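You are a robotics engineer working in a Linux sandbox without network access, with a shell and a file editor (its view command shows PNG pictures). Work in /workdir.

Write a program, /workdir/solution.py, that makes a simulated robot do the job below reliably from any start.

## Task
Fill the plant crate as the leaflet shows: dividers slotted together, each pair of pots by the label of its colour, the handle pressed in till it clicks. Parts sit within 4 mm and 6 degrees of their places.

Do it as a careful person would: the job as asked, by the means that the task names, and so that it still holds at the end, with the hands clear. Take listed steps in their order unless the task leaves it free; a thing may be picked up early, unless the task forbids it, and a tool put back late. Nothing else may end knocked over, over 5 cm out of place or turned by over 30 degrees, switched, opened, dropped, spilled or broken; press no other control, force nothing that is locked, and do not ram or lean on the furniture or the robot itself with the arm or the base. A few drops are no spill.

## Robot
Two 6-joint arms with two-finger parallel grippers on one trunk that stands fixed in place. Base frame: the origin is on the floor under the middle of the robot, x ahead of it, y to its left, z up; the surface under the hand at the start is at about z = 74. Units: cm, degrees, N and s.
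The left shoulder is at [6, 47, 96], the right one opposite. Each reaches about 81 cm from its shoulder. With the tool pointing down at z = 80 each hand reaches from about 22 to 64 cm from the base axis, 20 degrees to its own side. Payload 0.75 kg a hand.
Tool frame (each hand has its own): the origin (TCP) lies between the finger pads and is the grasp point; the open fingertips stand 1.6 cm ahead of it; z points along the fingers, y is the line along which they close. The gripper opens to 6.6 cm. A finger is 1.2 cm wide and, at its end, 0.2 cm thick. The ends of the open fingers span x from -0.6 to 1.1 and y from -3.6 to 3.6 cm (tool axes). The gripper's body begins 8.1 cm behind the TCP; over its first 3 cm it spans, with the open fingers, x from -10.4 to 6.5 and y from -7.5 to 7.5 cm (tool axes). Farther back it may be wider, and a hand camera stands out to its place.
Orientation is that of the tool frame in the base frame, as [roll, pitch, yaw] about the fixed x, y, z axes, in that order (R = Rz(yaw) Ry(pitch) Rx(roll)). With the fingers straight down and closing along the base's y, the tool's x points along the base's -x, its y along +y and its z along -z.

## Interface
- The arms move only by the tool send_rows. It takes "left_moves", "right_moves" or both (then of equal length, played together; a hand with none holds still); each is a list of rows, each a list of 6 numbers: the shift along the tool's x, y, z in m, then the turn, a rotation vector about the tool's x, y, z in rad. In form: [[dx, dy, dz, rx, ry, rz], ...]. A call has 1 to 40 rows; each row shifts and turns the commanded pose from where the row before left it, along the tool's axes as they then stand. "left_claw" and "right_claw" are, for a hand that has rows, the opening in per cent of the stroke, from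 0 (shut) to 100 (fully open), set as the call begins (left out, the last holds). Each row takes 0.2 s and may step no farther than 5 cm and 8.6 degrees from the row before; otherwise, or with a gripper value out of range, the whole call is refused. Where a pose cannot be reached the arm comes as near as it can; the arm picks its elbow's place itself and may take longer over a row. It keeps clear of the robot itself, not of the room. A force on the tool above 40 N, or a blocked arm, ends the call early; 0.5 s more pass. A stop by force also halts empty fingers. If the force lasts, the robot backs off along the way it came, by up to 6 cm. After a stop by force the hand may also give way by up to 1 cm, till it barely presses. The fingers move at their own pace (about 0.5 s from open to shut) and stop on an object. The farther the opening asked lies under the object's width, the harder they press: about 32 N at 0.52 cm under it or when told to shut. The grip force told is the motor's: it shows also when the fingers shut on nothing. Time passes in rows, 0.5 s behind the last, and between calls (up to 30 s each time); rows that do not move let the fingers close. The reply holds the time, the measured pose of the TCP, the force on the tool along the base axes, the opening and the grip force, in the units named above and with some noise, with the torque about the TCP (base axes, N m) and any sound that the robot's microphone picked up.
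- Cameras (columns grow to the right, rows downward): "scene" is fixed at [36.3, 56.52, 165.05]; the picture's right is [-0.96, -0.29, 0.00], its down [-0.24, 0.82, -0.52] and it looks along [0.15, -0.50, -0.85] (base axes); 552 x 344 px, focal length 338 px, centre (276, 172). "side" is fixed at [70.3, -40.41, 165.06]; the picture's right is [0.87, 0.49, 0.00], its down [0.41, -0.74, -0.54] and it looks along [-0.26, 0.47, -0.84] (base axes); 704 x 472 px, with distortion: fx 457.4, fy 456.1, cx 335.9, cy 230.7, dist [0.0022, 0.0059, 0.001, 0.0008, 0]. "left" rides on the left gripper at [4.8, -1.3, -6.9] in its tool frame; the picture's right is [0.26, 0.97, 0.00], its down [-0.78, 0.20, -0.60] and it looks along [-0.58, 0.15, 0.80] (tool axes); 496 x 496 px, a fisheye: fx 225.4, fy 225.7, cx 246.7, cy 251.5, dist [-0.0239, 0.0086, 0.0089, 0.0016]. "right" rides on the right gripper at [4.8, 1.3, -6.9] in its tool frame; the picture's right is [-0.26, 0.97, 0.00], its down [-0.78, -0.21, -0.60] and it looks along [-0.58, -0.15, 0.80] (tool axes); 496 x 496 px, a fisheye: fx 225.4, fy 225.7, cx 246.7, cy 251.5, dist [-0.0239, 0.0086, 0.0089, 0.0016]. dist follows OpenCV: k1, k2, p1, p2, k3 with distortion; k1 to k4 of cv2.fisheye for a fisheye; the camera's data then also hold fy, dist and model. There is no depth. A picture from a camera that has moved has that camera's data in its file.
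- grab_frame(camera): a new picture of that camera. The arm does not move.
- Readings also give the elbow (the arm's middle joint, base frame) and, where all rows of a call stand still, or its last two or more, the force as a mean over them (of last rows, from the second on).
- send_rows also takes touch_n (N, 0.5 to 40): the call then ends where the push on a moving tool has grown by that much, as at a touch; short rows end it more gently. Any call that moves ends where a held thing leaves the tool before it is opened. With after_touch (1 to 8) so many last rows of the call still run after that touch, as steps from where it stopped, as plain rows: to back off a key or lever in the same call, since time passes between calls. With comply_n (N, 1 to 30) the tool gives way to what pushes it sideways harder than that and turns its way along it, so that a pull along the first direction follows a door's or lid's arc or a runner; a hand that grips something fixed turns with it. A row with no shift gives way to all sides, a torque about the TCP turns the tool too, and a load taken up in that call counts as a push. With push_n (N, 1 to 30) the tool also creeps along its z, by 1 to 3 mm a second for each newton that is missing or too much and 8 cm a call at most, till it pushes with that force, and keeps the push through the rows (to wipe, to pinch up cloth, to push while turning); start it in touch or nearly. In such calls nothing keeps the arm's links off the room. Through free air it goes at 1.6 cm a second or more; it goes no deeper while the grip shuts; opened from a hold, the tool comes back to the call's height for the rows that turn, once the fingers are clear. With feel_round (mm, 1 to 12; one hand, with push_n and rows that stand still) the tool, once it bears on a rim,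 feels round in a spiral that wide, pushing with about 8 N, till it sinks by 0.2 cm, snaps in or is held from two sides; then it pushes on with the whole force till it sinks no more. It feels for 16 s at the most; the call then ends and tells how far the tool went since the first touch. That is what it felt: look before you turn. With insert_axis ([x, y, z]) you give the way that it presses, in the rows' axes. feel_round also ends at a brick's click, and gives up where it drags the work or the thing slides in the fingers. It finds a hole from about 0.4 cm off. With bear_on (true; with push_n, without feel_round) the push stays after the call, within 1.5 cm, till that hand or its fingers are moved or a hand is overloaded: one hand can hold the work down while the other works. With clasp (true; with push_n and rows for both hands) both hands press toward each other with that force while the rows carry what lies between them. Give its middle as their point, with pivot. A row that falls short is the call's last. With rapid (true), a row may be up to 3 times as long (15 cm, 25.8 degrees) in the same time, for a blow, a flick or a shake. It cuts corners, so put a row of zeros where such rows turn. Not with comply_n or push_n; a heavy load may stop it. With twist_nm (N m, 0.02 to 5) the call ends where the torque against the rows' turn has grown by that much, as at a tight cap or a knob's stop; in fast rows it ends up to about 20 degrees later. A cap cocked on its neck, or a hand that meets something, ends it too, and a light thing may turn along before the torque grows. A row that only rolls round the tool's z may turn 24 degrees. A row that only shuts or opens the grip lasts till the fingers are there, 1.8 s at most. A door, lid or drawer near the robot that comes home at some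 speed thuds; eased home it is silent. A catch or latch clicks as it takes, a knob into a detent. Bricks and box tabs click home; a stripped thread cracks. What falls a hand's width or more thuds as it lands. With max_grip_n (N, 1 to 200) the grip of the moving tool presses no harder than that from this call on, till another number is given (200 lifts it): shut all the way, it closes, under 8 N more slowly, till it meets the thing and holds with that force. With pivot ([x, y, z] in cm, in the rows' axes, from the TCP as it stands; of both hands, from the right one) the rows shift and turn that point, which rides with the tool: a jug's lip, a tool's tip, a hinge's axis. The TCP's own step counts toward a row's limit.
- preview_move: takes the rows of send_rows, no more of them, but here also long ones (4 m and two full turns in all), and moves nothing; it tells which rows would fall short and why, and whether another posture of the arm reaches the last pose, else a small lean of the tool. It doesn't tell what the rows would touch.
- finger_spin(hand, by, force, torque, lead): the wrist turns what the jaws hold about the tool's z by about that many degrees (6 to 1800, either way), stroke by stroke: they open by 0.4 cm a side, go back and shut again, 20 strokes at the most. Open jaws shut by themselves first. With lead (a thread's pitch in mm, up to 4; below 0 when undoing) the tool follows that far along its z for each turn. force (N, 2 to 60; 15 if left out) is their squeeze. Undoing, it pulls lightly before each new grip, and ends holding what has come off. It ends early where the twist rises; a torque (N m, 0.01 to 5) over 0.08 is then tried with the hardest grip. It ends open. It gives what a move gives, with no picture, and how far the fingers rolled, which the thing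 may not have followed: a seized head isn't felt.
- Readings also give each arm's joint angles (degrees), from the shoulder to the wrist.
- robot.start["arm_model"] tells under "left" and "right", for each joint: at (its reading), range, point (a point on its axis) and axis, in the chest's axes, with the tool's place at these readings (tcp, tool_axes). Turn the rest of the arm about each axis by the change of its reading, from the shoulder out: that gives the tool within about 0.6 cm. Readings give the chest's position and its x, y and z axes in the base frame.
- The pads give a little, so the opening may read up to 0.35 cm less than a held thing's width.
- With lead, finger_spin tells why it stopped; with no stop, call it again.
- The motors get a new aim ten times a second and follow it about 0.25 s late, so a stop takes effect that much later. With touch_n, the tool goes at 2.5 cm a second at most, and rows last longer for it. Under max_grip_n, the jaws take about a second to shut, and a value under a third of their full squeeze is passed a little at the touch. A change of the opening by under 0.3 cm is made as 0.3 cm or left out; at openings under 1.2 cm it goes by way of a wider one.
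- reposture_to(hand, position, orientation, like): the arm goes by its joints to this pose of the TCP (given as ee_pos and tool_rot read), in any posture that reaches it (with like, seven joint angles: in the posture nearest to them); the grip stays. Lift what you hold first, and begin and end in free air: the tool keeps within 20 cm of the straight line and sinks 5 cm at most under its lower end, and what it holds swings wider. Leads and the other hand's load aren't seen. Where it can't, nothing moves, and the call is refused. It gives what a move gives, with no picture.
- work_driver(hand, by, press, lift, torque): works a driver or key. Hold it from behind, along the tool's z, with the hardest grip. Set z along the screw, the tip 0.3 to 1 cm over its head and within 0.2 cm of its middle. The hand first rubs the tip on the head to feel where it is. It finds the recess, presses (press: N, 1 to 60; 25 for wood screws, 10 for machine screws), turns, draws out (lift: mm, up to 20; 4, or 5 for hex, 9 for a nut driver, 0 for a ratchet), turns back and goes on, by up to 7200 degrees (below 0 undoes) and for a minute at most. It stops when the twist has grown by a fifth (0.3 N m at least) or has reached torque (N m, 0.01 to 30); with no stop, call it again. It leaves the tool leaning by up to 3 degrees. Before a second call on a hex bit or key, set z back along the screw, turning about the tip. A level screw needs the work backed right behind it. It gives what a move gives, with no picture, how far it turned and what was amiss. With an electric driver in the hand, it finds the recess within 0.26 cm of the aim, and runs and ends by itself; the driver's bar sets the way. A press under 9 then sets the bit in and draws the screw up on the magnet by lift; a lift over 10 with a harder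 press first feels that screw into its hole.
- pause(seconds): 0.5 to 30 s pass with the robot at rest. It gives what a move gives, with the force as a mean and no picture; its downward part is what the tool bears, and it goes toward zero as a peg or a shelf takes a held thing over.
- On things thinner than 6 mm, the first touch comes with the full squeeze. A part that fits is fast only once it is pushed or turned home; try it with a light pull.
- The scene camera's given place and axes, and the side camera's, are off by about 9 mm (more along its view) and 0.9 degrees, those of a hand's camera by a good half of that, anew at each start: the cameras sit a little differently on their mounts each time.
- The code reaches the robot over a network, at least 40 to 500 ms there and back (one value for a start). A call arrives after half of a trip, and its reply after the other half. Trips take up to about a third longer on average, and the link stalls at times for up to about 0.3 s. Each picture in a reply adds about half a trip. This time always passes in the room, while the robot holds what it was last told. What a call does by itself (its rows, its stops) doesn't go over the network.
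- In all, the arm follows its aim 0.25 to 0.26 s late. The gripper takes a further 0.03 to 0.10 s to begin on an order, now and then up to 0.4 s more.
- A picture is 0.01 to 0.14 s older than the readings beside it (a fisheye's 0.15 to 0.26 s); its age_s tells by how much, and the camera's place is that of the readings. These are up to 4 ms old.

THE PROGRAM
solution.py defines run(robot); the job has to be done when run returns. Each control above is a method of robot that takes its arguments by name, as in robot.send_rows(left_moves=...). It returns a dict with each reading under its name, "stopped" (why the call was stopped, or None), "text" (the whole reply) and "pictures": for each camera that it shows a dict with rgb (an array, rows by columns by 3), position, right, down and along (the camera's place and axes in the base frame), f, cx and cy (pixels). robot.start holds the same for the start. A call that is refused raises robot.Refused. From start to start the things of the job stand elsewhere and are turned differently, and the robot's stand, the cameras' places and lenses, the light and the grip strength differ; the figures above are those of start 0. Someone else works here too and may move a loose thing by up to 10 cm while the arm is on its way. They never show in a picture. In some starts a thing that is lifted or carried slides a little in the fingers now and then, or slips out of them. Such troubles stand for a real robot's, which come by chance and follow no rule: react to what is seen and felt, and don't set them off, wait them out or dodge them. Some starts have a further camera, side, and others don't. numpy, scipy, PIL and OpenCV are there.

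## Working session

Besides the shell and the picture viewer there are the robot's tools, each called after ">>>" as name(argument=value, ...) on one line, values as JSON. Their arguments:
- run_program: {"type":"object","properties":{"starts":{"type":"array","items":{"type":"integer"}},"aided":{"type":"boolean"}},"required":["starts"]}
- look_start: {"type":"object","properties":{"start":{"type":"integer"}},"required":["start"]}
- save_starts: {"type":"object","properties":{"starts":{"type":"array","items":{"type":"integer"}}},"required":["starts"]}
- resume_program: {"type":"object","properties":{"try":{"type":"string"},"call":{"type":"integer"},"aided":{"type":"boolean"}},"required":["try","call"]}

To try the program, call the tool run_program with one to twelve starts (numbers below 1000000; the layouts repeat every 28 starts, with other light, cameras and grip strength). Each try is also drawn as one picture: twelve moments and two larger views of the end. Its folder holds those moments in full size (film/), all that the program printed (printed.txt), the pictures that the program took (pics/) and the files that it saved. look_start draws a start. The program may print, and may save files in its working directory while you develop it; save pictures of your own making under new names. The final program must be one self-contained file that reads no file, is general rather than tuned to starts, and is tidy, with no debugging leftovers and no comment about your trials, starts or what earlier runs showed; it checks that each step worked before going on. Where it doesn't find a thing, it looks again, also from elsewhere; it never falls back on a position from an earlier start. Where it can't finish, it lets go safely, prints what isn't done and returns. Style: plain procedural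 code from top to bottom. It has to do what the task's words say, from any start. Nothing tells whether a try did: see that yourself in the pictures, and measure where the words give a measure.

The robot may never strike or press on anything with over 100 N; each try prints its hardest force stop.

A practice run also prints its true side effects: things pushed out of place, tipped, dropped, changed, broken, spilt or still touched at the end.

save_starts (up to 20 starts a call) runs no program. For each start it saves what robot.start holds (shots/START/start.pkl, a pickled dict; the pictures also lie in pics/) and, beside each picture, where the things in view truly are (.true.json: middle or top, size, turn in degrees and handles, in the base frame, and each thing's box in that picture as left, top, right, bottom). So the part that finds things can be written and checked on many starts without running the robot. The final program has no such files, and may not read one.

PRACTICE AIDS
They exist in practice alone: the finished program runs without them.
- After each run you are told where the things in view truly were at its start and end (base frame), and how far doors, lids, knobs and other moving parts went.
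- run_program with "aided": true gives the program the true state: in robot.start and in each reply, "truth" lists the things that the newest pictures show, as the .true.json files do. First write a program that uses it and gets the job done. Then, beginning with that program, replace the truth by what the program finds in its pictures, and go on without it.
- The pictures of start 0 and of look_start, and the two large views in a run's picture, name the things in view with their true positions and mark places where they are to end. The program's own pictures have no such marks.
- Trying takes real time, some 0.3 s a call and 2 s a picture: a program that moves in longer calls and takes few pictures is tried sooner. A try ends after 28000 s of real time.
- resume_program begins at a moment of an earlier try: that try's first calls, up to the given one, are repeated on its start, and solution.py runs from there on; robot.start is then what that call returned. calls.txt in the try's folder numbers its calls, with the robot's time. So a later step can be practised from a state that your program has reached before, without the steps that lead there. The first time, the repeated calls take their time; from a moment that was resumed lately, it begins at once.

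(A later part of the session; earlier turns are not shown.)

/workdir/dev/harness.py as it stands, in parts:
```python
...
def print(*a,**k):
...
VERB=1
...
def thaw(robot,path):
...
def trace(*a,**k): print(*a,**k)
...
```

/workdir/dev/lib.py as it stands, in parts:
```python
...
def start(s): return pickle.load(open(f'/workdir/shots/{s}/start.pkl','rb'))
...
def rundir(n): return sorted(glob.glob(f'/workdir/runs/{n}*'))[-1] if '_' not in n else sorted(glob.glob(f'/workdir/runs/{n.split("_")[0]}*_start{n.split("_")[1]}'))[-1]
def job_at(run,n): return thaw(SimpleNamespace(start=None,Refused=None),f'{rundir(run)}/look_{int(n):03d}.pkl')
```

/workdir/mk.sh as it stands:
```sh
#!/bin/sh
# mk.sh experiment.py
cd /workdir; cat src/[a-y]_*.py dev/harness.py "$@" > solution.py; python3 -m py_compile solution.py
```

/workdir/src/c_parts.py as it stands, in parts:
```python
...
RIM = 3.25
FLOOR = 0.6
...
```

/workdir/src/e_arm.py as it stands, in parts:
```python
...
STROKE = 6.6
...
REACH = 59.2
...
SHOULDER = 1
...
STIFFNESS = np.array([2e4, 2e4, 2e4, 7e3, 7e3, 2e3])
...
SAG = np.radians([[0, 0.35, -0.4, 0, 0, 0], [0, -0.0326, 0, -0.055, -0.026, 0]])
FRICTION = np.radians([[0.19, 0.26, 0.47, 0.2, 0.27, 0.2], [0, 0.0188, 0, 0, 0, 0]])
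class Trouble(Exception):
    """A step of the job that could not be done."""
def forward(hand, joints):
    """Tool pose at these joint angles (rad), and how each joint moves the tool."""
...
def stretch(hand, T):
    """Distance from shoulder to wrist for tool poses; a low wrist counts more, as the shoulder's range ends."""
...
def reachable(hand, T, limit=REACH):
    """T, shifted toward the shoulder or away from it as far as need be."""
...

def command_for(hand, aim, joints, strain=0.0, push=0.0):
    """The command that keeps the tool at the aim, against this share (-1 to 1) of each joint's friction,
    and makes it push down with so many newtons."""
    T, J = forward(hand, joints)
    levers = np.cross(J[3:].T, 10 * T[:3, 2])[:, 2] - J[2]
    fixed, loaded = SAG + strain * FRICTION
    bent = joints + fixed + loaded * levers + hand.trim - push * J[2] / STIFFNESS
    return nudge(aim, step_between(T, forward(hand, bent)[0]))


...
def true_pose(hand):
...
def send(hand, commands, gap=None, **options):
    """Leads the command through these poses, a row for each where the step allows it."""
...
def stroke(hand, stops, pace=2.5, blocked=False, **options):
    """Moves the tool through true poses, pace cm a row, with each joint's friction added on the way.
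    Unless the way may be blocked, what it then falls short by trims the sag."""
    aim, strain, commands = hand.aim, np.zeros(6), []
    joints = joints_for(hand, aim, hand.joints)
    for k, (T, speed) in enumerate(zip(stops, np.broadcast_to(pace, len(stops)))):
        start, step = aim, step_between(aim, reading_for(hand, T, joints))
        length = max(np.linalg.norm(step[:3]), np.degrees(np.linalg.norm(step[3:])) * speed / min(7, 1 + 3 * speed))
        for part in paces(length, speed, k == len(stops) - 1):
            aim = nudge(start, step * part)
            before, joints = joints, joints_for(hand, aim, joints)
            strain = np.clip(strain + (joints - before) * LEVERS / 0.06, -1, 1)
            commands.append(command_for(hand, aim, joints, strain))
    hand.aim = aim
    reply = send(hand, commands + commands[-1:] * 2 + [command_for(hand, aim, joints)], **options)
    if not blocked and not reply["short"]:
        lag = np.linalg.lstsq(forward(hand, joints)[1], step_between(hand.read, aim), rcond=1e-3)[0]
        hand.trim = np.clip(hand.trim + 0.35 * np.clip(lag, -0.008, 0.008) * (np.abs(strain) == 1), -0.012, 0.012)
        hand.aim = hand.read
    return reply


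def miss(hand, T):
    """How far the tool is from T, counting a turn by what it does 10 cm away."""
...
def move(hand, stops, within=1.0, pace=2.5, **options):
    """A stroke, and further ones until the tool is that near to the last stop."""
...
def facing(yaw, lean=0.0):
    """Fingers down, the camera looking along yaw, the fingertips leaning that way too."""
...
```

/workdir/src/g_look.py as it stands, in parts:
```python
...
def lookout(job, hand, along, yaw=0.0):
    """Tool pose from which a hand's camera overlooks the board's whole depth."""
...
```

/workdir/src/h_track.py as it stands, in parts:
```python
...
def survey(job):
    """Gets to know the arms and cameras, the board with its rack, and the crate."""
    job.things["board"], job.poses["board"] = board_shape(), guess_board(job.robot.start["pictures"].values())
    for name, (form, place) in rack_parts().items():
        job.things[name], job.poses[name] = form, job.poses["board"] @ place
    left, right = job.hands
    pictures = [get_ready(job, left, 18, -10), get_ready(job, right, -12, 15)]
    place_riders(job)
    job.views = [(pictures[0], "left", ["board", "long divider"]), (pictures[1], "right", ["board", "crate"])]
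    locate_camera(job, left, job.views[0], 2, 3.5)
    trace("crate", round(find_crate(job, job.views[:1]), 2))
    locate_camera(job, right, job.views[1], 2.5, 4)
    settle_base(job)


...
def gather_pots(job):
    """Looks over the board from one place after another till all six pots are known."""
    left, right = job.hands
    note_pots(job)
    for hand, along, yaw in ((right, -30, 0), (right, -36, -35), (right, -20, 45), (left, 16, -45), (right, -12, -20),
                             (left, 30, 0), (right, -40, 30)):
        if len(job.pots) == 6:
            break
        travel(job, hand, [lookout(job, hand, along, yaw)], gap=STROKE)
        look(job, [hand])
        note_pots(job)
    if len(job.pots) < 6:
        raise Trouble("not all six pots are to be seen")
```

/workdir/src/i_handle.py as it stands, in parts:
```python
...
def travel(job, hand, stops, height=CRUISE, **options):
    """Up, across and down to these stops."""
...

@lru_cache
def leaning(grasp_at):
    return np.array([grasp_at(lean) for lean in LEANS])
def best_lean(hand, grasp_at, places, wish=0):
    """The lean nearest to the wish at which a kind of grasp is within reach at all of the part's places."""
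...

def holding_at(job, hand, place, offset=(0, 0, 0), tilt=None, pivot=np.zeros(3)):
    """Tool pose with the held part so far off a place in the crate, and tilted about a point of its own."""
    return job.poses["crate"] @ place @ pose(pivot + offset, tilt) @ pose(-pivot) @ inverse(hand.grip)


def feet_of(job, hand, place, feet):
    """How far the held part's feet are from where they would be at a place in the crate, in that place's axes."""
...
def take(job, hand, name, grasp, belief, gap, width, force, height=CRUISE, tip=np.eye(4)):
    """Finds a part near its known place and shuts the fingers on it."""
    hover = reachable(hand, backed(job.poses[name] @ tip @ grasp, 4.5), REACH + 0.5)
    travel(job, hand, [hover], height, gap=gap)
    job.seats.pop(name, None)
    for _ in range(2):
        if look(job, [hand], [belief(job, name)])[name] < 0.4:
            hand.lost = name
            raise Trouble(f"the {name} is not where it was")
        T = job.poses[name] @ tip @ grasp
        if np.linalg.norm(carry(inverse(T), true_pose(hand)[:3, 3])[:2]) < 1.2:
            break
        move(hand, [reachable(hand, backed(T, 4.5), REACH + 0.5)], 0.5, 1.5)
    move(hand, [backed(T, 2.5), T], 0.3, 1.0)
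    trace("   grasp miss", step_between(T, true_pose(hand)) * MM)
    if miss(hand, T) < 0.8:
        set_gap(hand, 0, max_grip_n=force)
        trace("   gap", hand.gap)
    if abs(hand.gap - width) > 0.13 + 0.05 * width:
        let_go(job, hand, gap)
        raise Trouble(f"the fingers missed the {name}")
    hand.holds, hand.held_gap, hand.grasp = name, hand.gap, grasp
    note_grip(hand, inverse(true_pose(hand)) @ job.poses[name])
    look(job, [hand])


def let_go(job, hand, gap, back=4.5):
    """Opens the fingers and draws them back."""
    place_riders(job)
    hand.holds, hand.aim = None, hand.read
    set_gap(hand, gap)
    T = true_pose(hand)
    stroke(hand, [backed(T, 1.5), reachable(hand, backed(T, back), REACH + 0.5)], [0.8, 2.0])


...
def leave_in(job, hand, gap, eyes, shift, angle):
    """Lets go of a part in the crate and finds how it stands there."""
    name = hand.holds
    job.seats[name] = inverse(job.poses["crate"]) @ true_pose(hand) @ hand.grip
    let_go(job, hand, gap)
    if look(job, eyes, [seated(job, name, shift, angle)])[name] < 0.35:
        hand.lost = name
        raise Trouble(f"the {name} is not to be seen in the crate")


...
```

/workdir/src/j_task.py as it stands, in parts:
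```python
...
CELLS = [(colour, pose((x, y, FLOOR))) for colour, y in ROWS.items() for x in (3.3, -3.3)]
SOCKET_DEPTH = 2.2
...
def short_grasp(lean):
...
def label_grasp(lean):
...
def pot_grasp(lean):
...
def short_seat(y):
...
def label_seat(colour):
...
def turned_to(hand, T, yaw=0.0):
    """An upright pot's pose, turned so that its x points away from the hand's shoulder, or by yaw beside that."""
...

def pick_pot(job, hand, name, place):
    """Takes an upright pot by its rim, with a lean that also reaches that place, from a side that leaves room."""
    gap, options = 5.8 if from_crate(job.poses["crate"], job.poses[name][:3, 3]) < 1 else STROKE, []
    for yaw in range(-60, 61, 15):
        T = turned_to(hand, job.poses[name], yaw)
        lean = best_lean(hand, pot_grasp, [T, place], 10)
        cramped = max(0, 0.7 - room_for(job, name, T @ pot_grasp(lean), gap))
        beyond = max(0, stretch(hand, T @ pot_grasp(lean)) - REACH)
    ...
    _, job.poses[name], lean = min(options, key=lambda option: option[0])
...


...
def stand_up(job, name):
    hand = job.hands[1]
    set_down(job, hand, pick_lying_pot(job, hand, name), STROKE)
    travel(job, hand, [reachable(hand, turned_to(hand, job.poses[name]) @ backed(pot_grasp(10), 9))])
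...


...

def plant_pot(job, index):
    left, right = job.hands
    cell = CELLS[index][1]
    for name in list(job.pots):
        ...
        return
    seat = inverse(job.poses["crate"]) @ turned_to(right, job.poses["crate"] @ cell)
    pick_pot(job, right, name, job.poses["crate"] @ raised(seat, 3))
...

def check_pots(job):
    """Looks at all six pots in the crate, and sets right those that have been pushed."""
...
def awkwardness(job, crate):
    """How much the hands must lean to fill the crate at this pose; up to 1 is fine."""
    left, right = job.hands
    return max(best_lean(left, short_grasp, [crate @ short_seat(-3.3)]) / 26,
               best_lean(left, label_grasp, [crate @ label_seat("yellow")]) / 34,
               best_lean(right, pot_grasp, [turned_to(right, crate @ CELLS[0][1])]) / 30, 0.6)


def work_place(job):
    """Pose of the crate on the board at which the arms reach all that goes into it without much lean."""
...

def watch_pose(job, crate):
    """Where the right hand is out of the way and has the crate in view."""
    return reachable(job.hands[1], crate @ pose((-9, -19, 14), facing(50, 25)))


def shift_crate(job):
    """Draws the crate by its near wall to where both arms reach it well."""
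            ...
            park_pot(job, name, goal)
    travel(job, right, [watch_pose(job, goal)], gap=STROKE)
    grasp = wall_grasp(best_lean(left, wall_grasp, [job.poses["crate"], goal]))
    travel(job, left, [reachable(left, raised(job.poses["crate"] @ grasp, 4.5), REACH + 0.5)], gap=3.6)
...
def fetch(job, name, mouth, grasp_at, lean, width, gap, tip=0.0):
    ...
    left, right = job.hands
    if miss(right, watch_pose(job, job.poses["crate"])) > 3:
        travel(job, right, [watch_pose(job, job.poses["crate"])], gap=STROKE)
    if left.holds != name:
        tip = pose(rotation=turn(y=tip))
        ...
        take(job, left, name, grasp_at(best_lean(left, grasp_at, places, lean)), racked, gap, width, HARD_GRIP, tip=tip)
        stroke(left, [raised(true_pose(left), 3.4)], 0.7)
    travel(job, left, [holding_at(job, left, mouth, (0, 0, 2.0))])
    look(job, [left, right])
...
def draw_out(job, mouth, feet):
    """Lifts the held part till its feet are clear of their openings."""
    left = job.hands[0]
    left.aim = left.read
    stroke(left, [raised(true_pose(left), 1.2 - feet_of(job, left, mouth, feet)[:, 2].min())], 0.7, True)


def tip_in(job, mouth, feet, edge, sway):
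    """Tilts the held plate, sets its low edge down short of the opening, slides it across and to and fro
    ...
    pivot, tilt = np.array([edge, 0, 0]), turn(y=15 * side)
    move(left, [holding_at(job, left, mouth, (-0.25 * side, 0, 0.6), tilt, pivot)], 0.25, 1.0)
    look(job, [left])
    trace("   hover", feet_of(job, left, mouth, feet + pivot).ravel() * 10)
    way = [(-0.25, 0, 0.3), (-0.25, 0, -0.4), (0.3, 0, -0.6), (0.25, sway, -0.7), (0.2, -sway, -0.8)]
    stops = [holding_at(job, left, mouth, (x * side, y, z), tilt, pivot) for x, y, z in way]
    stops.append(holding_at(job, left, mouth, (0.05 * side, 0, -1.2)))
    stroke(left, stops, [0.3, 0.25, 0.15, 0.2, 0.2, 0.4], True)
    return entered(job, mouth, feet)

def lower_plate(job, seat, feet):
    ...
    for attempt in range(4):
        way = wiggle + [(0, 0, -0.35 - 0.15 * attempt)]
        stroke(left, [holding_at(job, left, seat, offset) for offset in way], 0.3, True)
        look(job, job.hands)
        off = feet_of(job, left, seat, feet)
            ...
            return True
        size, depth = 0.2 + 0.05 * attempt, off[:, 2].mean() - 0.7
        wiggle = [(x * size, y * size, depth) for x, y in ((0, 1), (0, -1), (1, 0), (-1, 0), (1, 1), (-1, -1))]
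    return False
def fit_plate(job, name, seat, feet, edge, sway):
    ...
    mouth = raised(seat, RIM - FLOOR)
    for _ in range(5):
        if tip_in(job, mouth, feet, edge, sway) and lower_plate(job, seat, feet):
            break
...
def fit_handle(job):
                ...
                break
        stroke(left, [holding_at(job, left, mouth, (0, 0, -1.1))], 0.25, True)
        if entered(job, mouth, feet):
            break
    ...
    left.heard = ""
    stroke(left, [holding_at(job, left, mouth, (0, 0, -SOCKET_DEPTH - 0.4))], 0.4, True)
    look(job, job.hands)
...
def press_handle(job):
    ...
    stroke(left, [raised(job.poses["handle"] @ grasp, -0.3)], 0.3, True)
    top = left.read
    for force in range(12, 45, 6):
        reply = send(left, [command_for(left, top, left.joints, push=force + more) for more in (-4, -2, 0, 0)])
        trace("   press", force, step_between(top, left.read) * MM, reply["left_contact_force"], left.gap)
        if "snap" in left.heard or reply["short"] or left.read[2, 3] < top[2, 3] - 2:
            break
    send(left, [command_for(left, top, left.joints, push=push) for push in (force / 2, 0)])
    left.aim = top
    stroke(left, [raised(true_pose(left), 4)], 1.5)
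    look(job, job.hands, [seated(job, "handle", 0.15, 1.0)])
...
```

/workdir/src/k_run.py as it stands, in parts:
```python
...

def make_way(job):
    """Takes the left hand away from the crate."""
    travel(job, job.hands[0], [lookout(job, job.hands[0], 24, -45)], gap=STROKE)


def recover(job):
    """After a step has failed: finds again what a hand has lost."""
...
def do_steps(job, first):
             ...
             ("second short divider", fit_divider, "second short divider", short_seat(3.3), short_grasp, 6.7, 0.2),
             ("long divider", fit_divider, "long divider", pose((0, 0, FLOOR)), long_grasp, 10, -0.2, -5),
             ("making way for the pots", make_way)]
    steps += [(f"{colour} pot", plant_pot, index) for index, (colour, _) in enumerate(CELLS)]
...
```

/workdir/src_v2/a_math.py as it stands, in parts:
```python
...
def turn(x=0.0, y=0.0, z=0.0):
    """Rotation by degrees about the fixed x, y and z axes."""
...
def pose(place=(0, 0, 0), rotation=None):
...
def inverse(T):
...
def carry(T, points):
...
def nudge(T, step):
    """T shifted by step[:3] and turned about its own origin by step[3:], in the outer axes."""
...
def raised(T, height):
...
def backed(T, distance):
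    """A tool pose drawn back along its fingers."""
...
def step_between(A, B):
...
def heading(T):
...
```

```bash
cd /workdir; cp -r src src_v3; python3 - <<'E'
import re
def sub(f,a,b,n=1):
    s=open(f).read(); assert s.count(a)>=1,(f,a); s=s.replace(a,b) if n==0 else s.replace(a,b,n); open(f,'w').write(s)
f='src/e_arm.py'
sub(f,'''def command_for(hand, aim, joints, strain=0.0, push=0.0):
    """The command that keeps the tool at the aim, against this share (-1 to 1) of each joint's friction,
    and makes it push down with so many newtons."""
    T, J = forward(hand, joints)
    levers = np.cross(J[3:].T, 10 * T[:3, 2])[:, 2] - J[2]
    fixed, loaded = SAG + strain * FRICTION
    bent = joints + fixed + loaded * levers + hand.trim - push * J[2] / STIFFNESS
    return nudge(aim, step_between(T, forward(hand, bent)[0]))
''','''def command_for(hand, aim, joints, strain=0.0):
    """The command that keeps the tool at the aim, against this share (-1 to 1) of each joint's friction."""
    T, J = forward(hand, joints)
    levers = np.cross(J[3:].T, 10 * T[:3, 2])[:, 2] - J[2]
    fixed, loaded = SAG + strain * FRICTION
    return nudge(aim, step_between(T, forward(hand, joints + fixed + loaded * levers + hand.trim)[0]))


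def pushing(hand, T, force, point=(0, 0, 0)):
    """Where to send the soft arm so that its tool, held up at T, pushes with this force at this point of its own."""
    now, J = forward(hand, hand.joints)
    torque = J.T @ np.r_[force, np.cross(T[:3, :3] @ point, force)]
    return nudge(T, step_between(now, forward(hand, hand.joints + torque / STIFFNESS)[0]))
''')
sub(f,'''    if not blocked and not reply["short"]:
''','''    if reply["stopped"] and not blocked:
        raise Trouble(f"the {hand.name} hand has met something on its way")
    if not blocked and not reply["short"]:
''')
f='src/i_handle.py'
sub(f,'''def holding_at(job, hand, place, offset=(0, 0, 0), tilt=None, pivot=np.zeros(3)):
    """Tool pose with the held part so far off a place in the crate, and tilted about a point of its own."""
    return job.poses["crate"] @ place @ pose(pivot + offset, tilt) @ pose(-pivot) @ inverse(hand.grip)
''','''def holding_at(job, hand, place, offset=(0, 0, 0), force=(0, 0, 0), tilt=None, pivot=np.zeros(3)):
    """Where to send the tool to hold its part so far off a place in the crate, tilted about a point of the part
    and pushing with a force there; all in that place's axes."""
    place = job.poses["crate"] @ place
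    T = place @ pose(pivot + offset, tilt) @ pose(-pivot) @ inverse(hand.grip)
    return pushing(hand, T, place[:3, :3] @ force, carry(hand.grip, pivot))
''')
sub(f,'''def let_go(job''','''def pull_up(hand, height):
    """Draws the held part straight up out of its slots in short strokes, and rocks it where it binds."""
    hand.aim, start, risen, stuck = hand.read, true_pose(hand) @ hand.grip, 0.0, 0
    while risen < height - 0.6:
        aim = min(height, risen + 1.7)
        stroke(hand, [raised(start, aim) @ inverse(hand.grip)], 0.7, True)
        if (true_pose(hand) @ hand.grip)[2, 3] < start[2, 3] + aim - 0.8 + 0.2 * (aim < risen + 1):
            stuck += 1
            here, hand.aim = true_pose(hand) @ hand.grip, hand.read
            trace("   BINDS", step_between(start, here) * MM)
            if stuck > 4:
                stroke(hand, [true_pose(hand)], 0.7, True)
                raise Trouble(f"the {hand.holds} is stuck")
            here = raised(start, here[2, 3] - start[2, 3])
            rocked = [here @ pose(rotation=turn(x * stuck, y * stuck)) for x, y in ((1, 0), (0, 2), (-1, 0), (0, -2), (0, 0))]
            stroke(hand, [pushing(hand, T @ inverse(hand.grip), (0, 0, 1 + stuck), hand.grip[:3, 3]) for T in rocked], 0.4, True)
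        risen = (true_pose(hand) @ hand.grip)[2, 3] - start[2, 3]


def let_go(job''')
f='src/j_task.py'
sub(f,'''        stroke(left, [raised(true_pose(left), 3.4)], 0.7)
''','''        pull_up(left, 3.4)
''')
sub(f,'''    left.aim = left.read
    stroke(left, [raised(true_pose(left), 1.2 - feet_of(job, left, mouth, feet)[:, 2].min())], 0.7, True)
''','''    pull_up(left, 1.2 - feet_of(job, left, mouth, feet)[:, 2].min())
''')
sub(f,'''def tip_in(job, mouth, feet, edge, sway):''','''def tip_in(job, mouth, feet, edge, sway, effort):''')
sub(f,'''    move(left, [holding_at(job, left, mouth, (-0.25 * side, 0, 0.6), tilt, pivot)], 0.25, 1.0)
''','''    move(left, [holding_at(job, left, mouth, (-0.25 * side, 0, 0.6), tilt=tilt, pivot=pivot)], 0.25, 1.0)
''')
sub(f,'''    way = [(-0.25, 0, 0.3), (-0.25, 0, -0.4), (0.3, 0, -0.6), (0.25, sway, -0.7), (0.2, -sway, -0.8)]
    stops = [holding_at(job, left, mouth, (x * side, y, z), tilt, pivot) for x, y, z in way]
    stops.append(holding_at(job, left, mouth, (0.05 * side, 0, -1.2)))
    stroke(left, stops, [0.3, 0.25, 0.15, 0.2, 0.2, 0.4], True)
''','''    way = [(-0.22, 0, 0.3, 0, 0), (-0.22, 0, 0, 0, 0.8), (0.05, 0, 0, 2.2, 1.2), (0.05, sway, -0.1, 1.5, 1.6),
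           (0.05, -sway, -0.1, 1.2, 1.8)]
    stops = [holding_at(job, left, mouth, (x * side, y, z), (across * side * effort, 0, -down * effort), tilt, pivot)
             for x, y, z, across, down in way]
    stops.append(holding_at(job, left, mouth, (0, 0, -0.6), (0.5 * side, 0, -2)))
    stroke(left, stops, [0.3, 0.25, 0.2, 0.25, 0.25, 0.4], True)
''')
sub(f,'''        way = wiggle + [(0, 0, -0.35 - 0.15 * attempt)]
        stroke(left, [holding_at(job, left, seat, offset) for offset in way], 0.3, True)
''','''        way = wiggle + [(0, 0, 0)]
        stroke(left, [holding_at(job, left, seat, offset, (0, 0, -1.5 - attempt)) for offset in way], 0.3, True)
''')
sub(f,'''off[:, 2].mean() - 0.7
''','''off[:, 2].mean() - 0.2
''')
sub(f,'''    for _ in range(5):
        if tip_in(job, mouth, feet, edge, sway) and''','''    for attempt in range(5):
        if tip_in(job, mouth, feet, edge, sway, 1 + 0.2 * attempt) and''')
sub(f,'''        stroke(left, [holding_at(job, left, mouth, (0, 0, -1.1))], 0.25, True)
''','''        stroke(left, [holding_at(job, left, mouth, (0, 0, -1.1))], 0.25, True)
''')
sub(f,'''holding_at(job, left, mouth, (0, 0, -SOCKET_DEPTH - 0.4))''','''holding_at(job, left, mouth, (0, 0, -SOCKET_DEPTH), (0, 0, -2))''')
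sub(f,'''        reply = send(left, [command_for(left, top, left.joints, push=force + more) for more in (-4, -2, 0, 0)])
''','''        reply = send(left, [pushing(left, top, (0, 0, -force + less)) for less in (4, 2, 0, 0)])
''')
sub(f,'''    top = left.read
''','''    top, start = command_for(left, left.read, left.joints), left.read
''')
sub(f,'''step_between(top, left.read) * MM''','''step_between(start, left.read) * MM''')
sub(f,'''left.read[2, 3] < top[2, 3] - 2:''','''left.read[2, 3] < start[2, 3] - 2:''')
sub(f,'''    send(left, [command_for(left, top, left.joints, push=push) for push in (force / 2, 0)])
    left.aim = top
''','''    send(left, [pushing(left, top, (0, 0, -force / 2)), top])
    left.aim = start
''')
sub(f,'''    return max(best_lean(left, short_grasp, [crate @ short_seat(-3.3)]) / 26,
               best_lean(left, label_grasp, [crate @ label_seat("yellow")]) / 34,
               best_lean(right, pot_grasp, [turned_to(right, crate @ CELLS[0][1])]) / 30, 0.6)
''','''    need = max(stretch(left, crate @ short_seat(-3.3) @ short_grasp(26)),
               stretch(left, crate @ label_seat("yellow") @ label_grasp(34)),
               stretch(right, turned_to(right, crate @ CELLS[0][1]) @ pot_grasp(30)))
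    return max(0.6, 1 + (need - REACH) / 9)
''')
E
cat > dev/x12.py <<'E'


def run(robot):
    import sys
    t0=robot.start['time']
    src={'a':('/workdir/runs/028_start26/look_221.pkl','yellow'),'b':('/workdir/runs/028_start26/look_329.pkl','purple'),'c':('/workdir/runs/028_start14/look_274.pkl','purple')}[WHICH]
    job=thaw(robot,src[0]); seat=label_seat(src[1]); mouth=raised(seat,RIM-FLOOR); feet=np.zeros((1,3))
    global VERB; VERB=0
    for k in range(10):
        sway=0.0 if k%2 else 0.2
        ok=tip_in(job,mouth,feet,-0.145,sway,1.0)
        print('RESULT',sway,ok)
        draw_out(job,mouth,feet)
        if k%3==2: stroke(job.hands[0],[raised(true_pose(job.hands[0]),3)])
E
(cat dev/x12.py; echo "WHICH='b'") > dev/xx.py; ./mk.sh dev/xx.py
```

```text
(no output)
```

>>> resume_program(try="028_start26", call=329, aided=true)

```text
start 26: the program ran to its end; ended at 718 s after 65 calls; force stops 0; side effects: crate label is still touched; picture: runs/029_start26/film.png
truly, at the start (base frame, cm): short divider middle [44.5, 33.3, 76.8], turned -90.0 degrees; short divider middle [48.5, 33.3, 76.8], turned -90.0 degrees; long divider middle [52.5, 33.3, 76.8], turned -90.0 degrees; potted purple pup middle [54.7, -23.3, 78.3], turned -176.0 degrees; potted purple pup middle [45.7, -41.1, 76.2], turned 178.0 degrees; purple label middle [36.5, 25.8, 79.8], turned -90.0 degrees; potted green pup middle [37.0, 1.3, 78.3], turned 110.0 degrees; potted green pup middle [53.7, -32.2, 78.3], turned -94.0 degrees; green label middle [36.5, 40.8, 79.8], turned -90.0 degrees; potted yellow pup middle [34.6, -32.2, 78.3], turned -71.0 degrees; potted yellow pup middle [34.5, -19.3, 78.3], turned -12.0 degrees; yellow label middle [36.5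, 33.3, 79.8], turned -90.0 degrees; crate handle middle [60.3, 33.3, 82.4], turned -90.0 degrees; blue potting board middle [47.5, 4.8, 76.1], turned -90.0 degrees; plant crate middle [52.0, 4.8, 77.1], turned -90.0 degrees
truly, at the end (base frame, cm): short divider middle [38.6, -2.0, 77.1], turned 0.0 degrees; short divider middle [38.6, 4.6, 77.1], turned 0.0 degrees; long divider middle [38.6, 1.3, 77.1], turned -90.0 degrees; potted purple pup middle [35.1, 7.9, 78.9], turned -142.0 degrees; potted purple pup middle [41.8, 8.1, 78.9], turned -72.0 degrees; purple label middle [45.7, 7.9, 83.3], turned -90.0 degrees; potted green pup middle [35.1, 1.5, 78.9], turned 111.0 degrees; potted green pup middle [41.8, 1.3, 78.9], turned -57.0 degrees; green label middle [45.5, 1.3, 80.1], turned -90.0 degrees; potted yellow pup middle [41.9, -5.1, 78.9], turned -49.0 degrees; potted yellow pup middle [35.2, -5.0, 78.9], turned -1.0 degrees; yellow label middle [45.5, -5.3, 80.1], turned -90.0 degrees; crate handle middle [60.2, 33.3, 82.3], turned -90.0 degrees; blue potting board middle [47.5, 4.8, 76.1], turned -90.0 degrees; plant crate middle [38.5, 1.3, 77.1], turned -90.0 degrees; crate leaflet middle [85.5, 10.5, 87.3], turned -92.0 degrees
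```

```bash
cd /workdir; cat runs/029_start26/log.txt | paste - - -
```

```text
   hover [ 4.23 -0.21  7.84]	   entered [ -0.99   0.77 -10.71]	RESULT 0.2 True
   hover [ 3.58 -0.22  7.28]	   entered [ -0.73   0.64 -10.22]	RESULT 0.0 True
   hover [2.72 1.47 6.61]	   entered [ -1.13   0.78 -10.08]	RESULT 0.2 True
   hover [ 4.04 -0.32  5.76]	   entered [ -1.01   0.7  -10.9 ]	RESULT 0.0 True
   hover [4.09 0.05 6.  ]	   entered [ -1.06   0.88 -10.66]	RESULT 0.2 True
   hover [2.56 0.55 5.89]	   entered [-0.76  0.58 -9.63]	RESULT 0.0 True
   hover [ 3.38 -0.24  5.18]	   entered [ -1.17   1.02 -10.76]	RESULT 0.2 True
   hover [ 3.05 -0.4   5.18]	   entered [ -0.88   0.69 -11.45]	RESULT 0.0 True
   hover [2.09 0.63 4.22]	   entered [ -1.62   0.94 -10.79]	RESULT 0.2 True
   hover [2.87 0.54 4.06]	   entered [ -0.95   0.94 -10.98]	RESULT 0.0 True
```

```bash
cd /workdir; cat > dev/ed.py <<'E'
def sub(f,a,b,n=1):
    f='/workdir/src/'+f
    s=open(f).read(); assert s.count(a)>=1,(f,a); s=s.replace(a,b) if n==0 else s.replace(a,b,n); open(f,'w').write(s)
E
cd dev; python3 - <<'E'
from ed import sub
f='i_handle.py'
sub(f,'''@lru_cache
def leaning''','''def make_way(job, hand, crate=None):
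    """Takes the other hand to where it is out of this one's way and has the crate in view."""
    left, right = job.hands
    if hand is right:
        other, T = left, lookout(job, left, 24, -45)
    else:
        crate = job.poses["crate"] if crate is None else crate
        other, T = right, reachable(right, crate @ pose((-9, -19, 14), facing(50, 25)))
    if miss(other, T) > 3:
        travel(job, other, [T], gap=STROKE)


@lru_cache
def leaning''')
sub(f,'''    hover = reachable(hand, backed(job.poses[name] @ tip @ grasp, 4.5), REACH + 0.5)
''','''    make_way(job, hand)
    hover = reachable(hand, backed(job.poses[name] @ tip @ grasp, 4.5), REACH + 0.5)
''')
sub(f,'''    job.seats[name] = inverse(job.poses["crate"]) @ true_pose(hand) @ hand.grip
    let_go''','''    job.seats[name] = inverse(job.poses["crate"]) @ true_pose(hand) @ hand.grip
    if name in job.pots:
        job.seats[name] = pose((*job.seats[name][:2, 3], FLOOR), turn(z=heading(job.seats[name])))
    let_go''')
f='h_track.py'
sub(f,'''        travel(job, hand, [lookout(job, hand, along, yaw)], gap=STROKE)
''','''        make_way(job, hand)
        travel(job, hand, [lookout(job, hand, along, yaw)], gap=STROKE)
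''')
f='j_task.py'
sub(f,'''def watch_pose(job, crate):
    """Where the right hand is out of the way and has the crate in view."""
    return reachable(job.hands[1], crate @ pose((-9, -19, 14), facing(50, 25)))


''','')
sub(f,'''    travel(job, right, [watch_pose(job, goal)], gap=STROKE)
''','''    make_way(job, left, goal)
''')
sub(f,'''    if miss(right, watch_pose(job, job.poses["crate"])) > 3:
        travel(job, right, [watch_pose(job, job.poses["crate"])], gap=STROKE)
''','')
sub(f,'''def pick_pot(job, hand, name, place):''','''def hand_for(job, name):
    """The hand that handles a pot: the right one, unless it is a long way off and the left one is nearer."""
    left, right = (np.linalg.norm(job.poses[name][:3, 3] - hand.points[SHOULDER]) for hand in job.hands)
    return job.hands[not (right > 68 and left < right)]


def pick_pot(job, hand, name, place):''')
sub(f,'''    hand = job.hands[1]
''','''    hand = hand_for(job, name)
''',0)
sub(f,'''def plant_pot(job, index):
    left, right = job.hands
''','''def plant_pot(job, index):
''')
s=open('/workdir/src/j_task.py').read()
a=s.index('    seat = inverse(job.poses["crate"]) @ turned_to(right'); b=s.index('def check_pots')
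s=s[:a]+'    hand = job.hands[1] if name in job.seats else hand_for(job, name)\n'+s[a:b].replace('right','hand')+s[b:]
open('/workdir/src/j_task.py','w').write(s)
sub(f,'''    left, right = job.hands
    travel(job, right, [reachable(right, turned_to(right, job.poses["crate"])''','''    right = job.hands[1]
    make_way(job, right)
    travel(job, right, [reachable(right, turned_to(right, job.poses["crate"])''')
f='k_run.py'
sub(f,'''def make_way(job):
    """Takes the left hand away from the crate."""
    travel(job, job.hands[0], [lookout(job, job.hands[0], 24, -45)], gap=STROKE)


''','')
sub(f,''', -0.2, -5),
             ("making way for the pots", make_way)]''',''', -0.2, -5)]''')
E
cat t_reach.py; python3 - <<'E'
from lib import *
for run in ('028_4','028_12','028_26','028_14','028_21','027_3'):
    f=sorted(glob.glob(rundir(run)+'/look_*.pkl'))[1]; job=job_at(run,f[-7:-4])
    g=work_place(job); left,right=job.hands
    print(run,(inverse(job.poses['board'])@g)[:2,3],round(heading(inverse(job.poses['board'])@g)),round(awkwardness(job,g),2),best_lean(left,short_grasp,[g@short_seat(-3.3)]),best_lean(left,label_grasp,[g@label_seat('yellow')]),best_lean(right,pot_grasp,[turned_to(right,g@CELLS[0][1])]), np.linalg.norm((g@CELLS[0][1])[:3,3]-right.points[1]),right.points[1])
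E
```

```text
from lib import *
for s in (4,3,22,11,14,0,16,1,21,7,12):
    job=new_job(SimpleNamespace(start=start(s),Refused=None)); L,R=job.hands; tr=truth(s)
    b=[t for t in tr if 'board' in t['name']][0]['centre']; B=pose((b[0],b[1],75.2)); job.poses={'board':B,'crate':B@pose((4.5,0,0))}
    t0=time.time(); W=work_place(job); rk={n:B@p for n,(f,p) in rack_parts().items()}
    out=[]; jl=[]
    def chk(h,g,places,first):
        l=max(first,least_lean(h,g,places))
        for T in places:
            q=h.joints
            for f in np.linspace(0.1,1,10): q=joints_for(h,nudge(h.read,f*step_between(h.read,T@g(l))),q)
            jl.append(np.degrees(q)); 
            if np.abs(step_between(forward(h,q)[0],T@g(l))).max()>0.02: print('  FAIL',g.__name__,l,T[:3,3],np.degrees(q))
        return l
    out=[chk(L,wall_grasp,[job.poses['crate'],W],0),chk(L,short_grasp,[rk['first short divider'],W@short_seat(-3.3)],4),chk(L,long_grasp,[rk['long divider'],W@pose((0,0,FLOOR))],4)]
    out+=[chk(L,label_grasp,[rk[f'label {k}'],W@label_seat(c)],16) for k,c in((2,'yellow'),(3,'green'),(1,'purple'))]
    out+=[chk(R,pot_grasp,[turned_to(R,W@CELLS[k][1])],10) for k in(0,1,2)]
    jl=np.array(jl)
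    print(s,b[:2],'W',W[:2,3],round(heading(W)),'leans',out,'J4',jl[:,3].min().round(),jl[:,3].max().round(),'J5',jl[:,4].min().round(),jl[:,4].max().round(),'J6',jl[:,5].min().round(),jl[:,5].max().round(),'J2',jl[:,1].max().round(),round(time.time()-t0,1))
print(np.degrees(L.limits).T)
028_4 [-9.  4.] 8 1.17 39 40 21 69.1035605755929 [  5.99 -47.01  95.99]
028_12 [-4.5 -8. ] 0 0.6 0 21 20 68.77784611140633 [  6.   -47.    96.02]
028_26 [-9.5 -3. ] 0 0.62 0 22 20 69.01270476050348 [  6.01 -47.01  96.  ]
028_14 [-8.5  2. ] 4 0.6 0 22 20 68.85967268916797 [  6.   -47.01  96.01]
028_21 [-5.   1.5] 0 0.6 0 21 19 68.5127028110616 [  5.98 -47.    96.  ]
027_3 [-9.5  2.5] 12 0.82 12 28 26 70.75191406867289 [  6.   -47.    95.99]
```

```bash
cd /workdir; cat > dev/xx.py <<'E'


def run(robot):
    job=thaw(robot,'/workdir/runs/028_start26/look_432.pkl')
    do_steps(job,16)
E
./mk.sh dev/xx.py
```

```text
(no output)
```

>>> resume_program(try="028_start26", call=432, aided=true)

```text
start 26: the program ran to its end; ended at 825 s after 31 calls; force stops 0; side effects: none; picture: runs/030_start26/film.png
truly, at the start (base frame, cm): short divider middle [44.5, 33.3, 76.8], turned -90.0 degrees; short divider middle [48.5, 33.3, 76.8], turned -90.0 degrees; long divider middle [52.5, 33.3, 76.8], turned -90.0 degrees; potted purple pup middle [54.7, -23.3, 78.3], turned -176.0 degrees; potted purple pup middle [45.7, -41.1, 76.2], turned 178.0 degrees; purple label middle [36.5, 25.8, 79.8], turned -90.0 degrees; potted green pup middle [37.0, 1.3, 78.3], turned 110.0 degrees; potted green pup middle [53.7, -32.2, 78.3], turned -94.0 degrees; green label middle [36.5, 40.8, 79.8], turned -90.0 degrees; potted yellow pup middle [34.6, -32.2, 78.3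], turned -71.0 degrees; potted yellow pup middle [34.5, -19.3, 78.3], turned -12.0 degrees; yellow label middle [36.5, 33.3, 79.8], turned -90.0 degrees; crate handle middle [60.3, 33.3, 82.4], turned -90.0 degrees; blue potting board middle [47.5, 4.8, 76.1], turned -90.0 degrees; plant crate middle [52.0, 4.8, 77.1], turned -90.0 degrees
truly, at the end (base frame, cm): short divider middle [38.7, -2.2, 77.1], turned -1.0 degrees; short divider middle [38.7, 4.4, 77.1], turned 0.0 degrees; long divider middle [38.7, 1.1, 77.1], turned -90.0 degrees; potted purple pup middle [35.3, 7.8, 78.9], turned -142.0 degrees; potted purple pup middle [42.0, 7.9, 78.9], turned -73.0 degrees; purple label middle [45.7, 7.7, 80.1], turned -91.0 degrees; potted green pup middle [35.2, 1.3, 78.9], turned 110.0 degrees; potted green pup middle [41.9, 1.1, 78.9], turned -58.0 degrees; green label middle [45.6, 1.1, 80.1], turned -90.0 degrees; potted yellow pup middle [41.9, -5.3, 78.9], turned -50.0 degrees; potted yellow pup middle [35.2, -5.2, 78.9], turned -1.0 degrees; yellow label middle [45.5, -5.6, 80.1], turned -90.0 degrees; crate handle middle [38.6, 1.2, 83.6], turned -90.0 degrees; plant crate middle [38.6, 1.2, 77.1], turned -90.0 degrees; blue potting board middle [47.4, 4.8, 76.1], turned -90.0 degrees
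```

```bash
cd /workdir; cat runs/030_start26/log.txt | cut -c1-150
```

```text
  look 434 l:board 185/263 l:handl 183/222
   grasp miss [-2.34  0.18 -0.04  0.33  0.43 -0.03]
   gap 1.68
  look 438 l:board 91/118 l:handl 62/74
   BINDS [-5.11 -2.36  4.87  0.27  0.92 -0.27]
  look 445 l:board 57/58 l:crate 178/193 l:handl 65/89 r:board 100/118 r:crate 122/137 r:handl 102/141
checkpoint 445
  look 451 l:board 41/42 l:crate 152/184 l:handl 67/89 r:board 99/118 r:crate 118/130 r:handl 91/140
   hover [-0.01 -0.35 -0.02  0.26 -0.34 -1.18]
  look 454 l:board 29/29 l:crate 158/177 l:handl 56/75 r:board 102/118 r:crate 116/132 r:handl 97/128
   entered [  1.49   1.01  -9.41   3.07   1.02 -11.47]
  KEY 455 heard snap
  look 457 l:board 23/23 l:crate 159/172 l:handl 54/68 r:board 99/118 r:crate 109/129 r:handl 91/123
  look 461 l:board 68/70 l:crate 240/264 l:handl 170/219 r:board 104/118 r:crate 115/131 r:handl 100/138
handle seated [ 0.49  0.27 -0.16 -0.04 -0.29  0.05]
STEP 16 handle checkpoint 461
STEP 17 pressing the handle home checkpoint 461
```

```bash
cd /workdir; ./mk.sh
```

```text
(no output)
```

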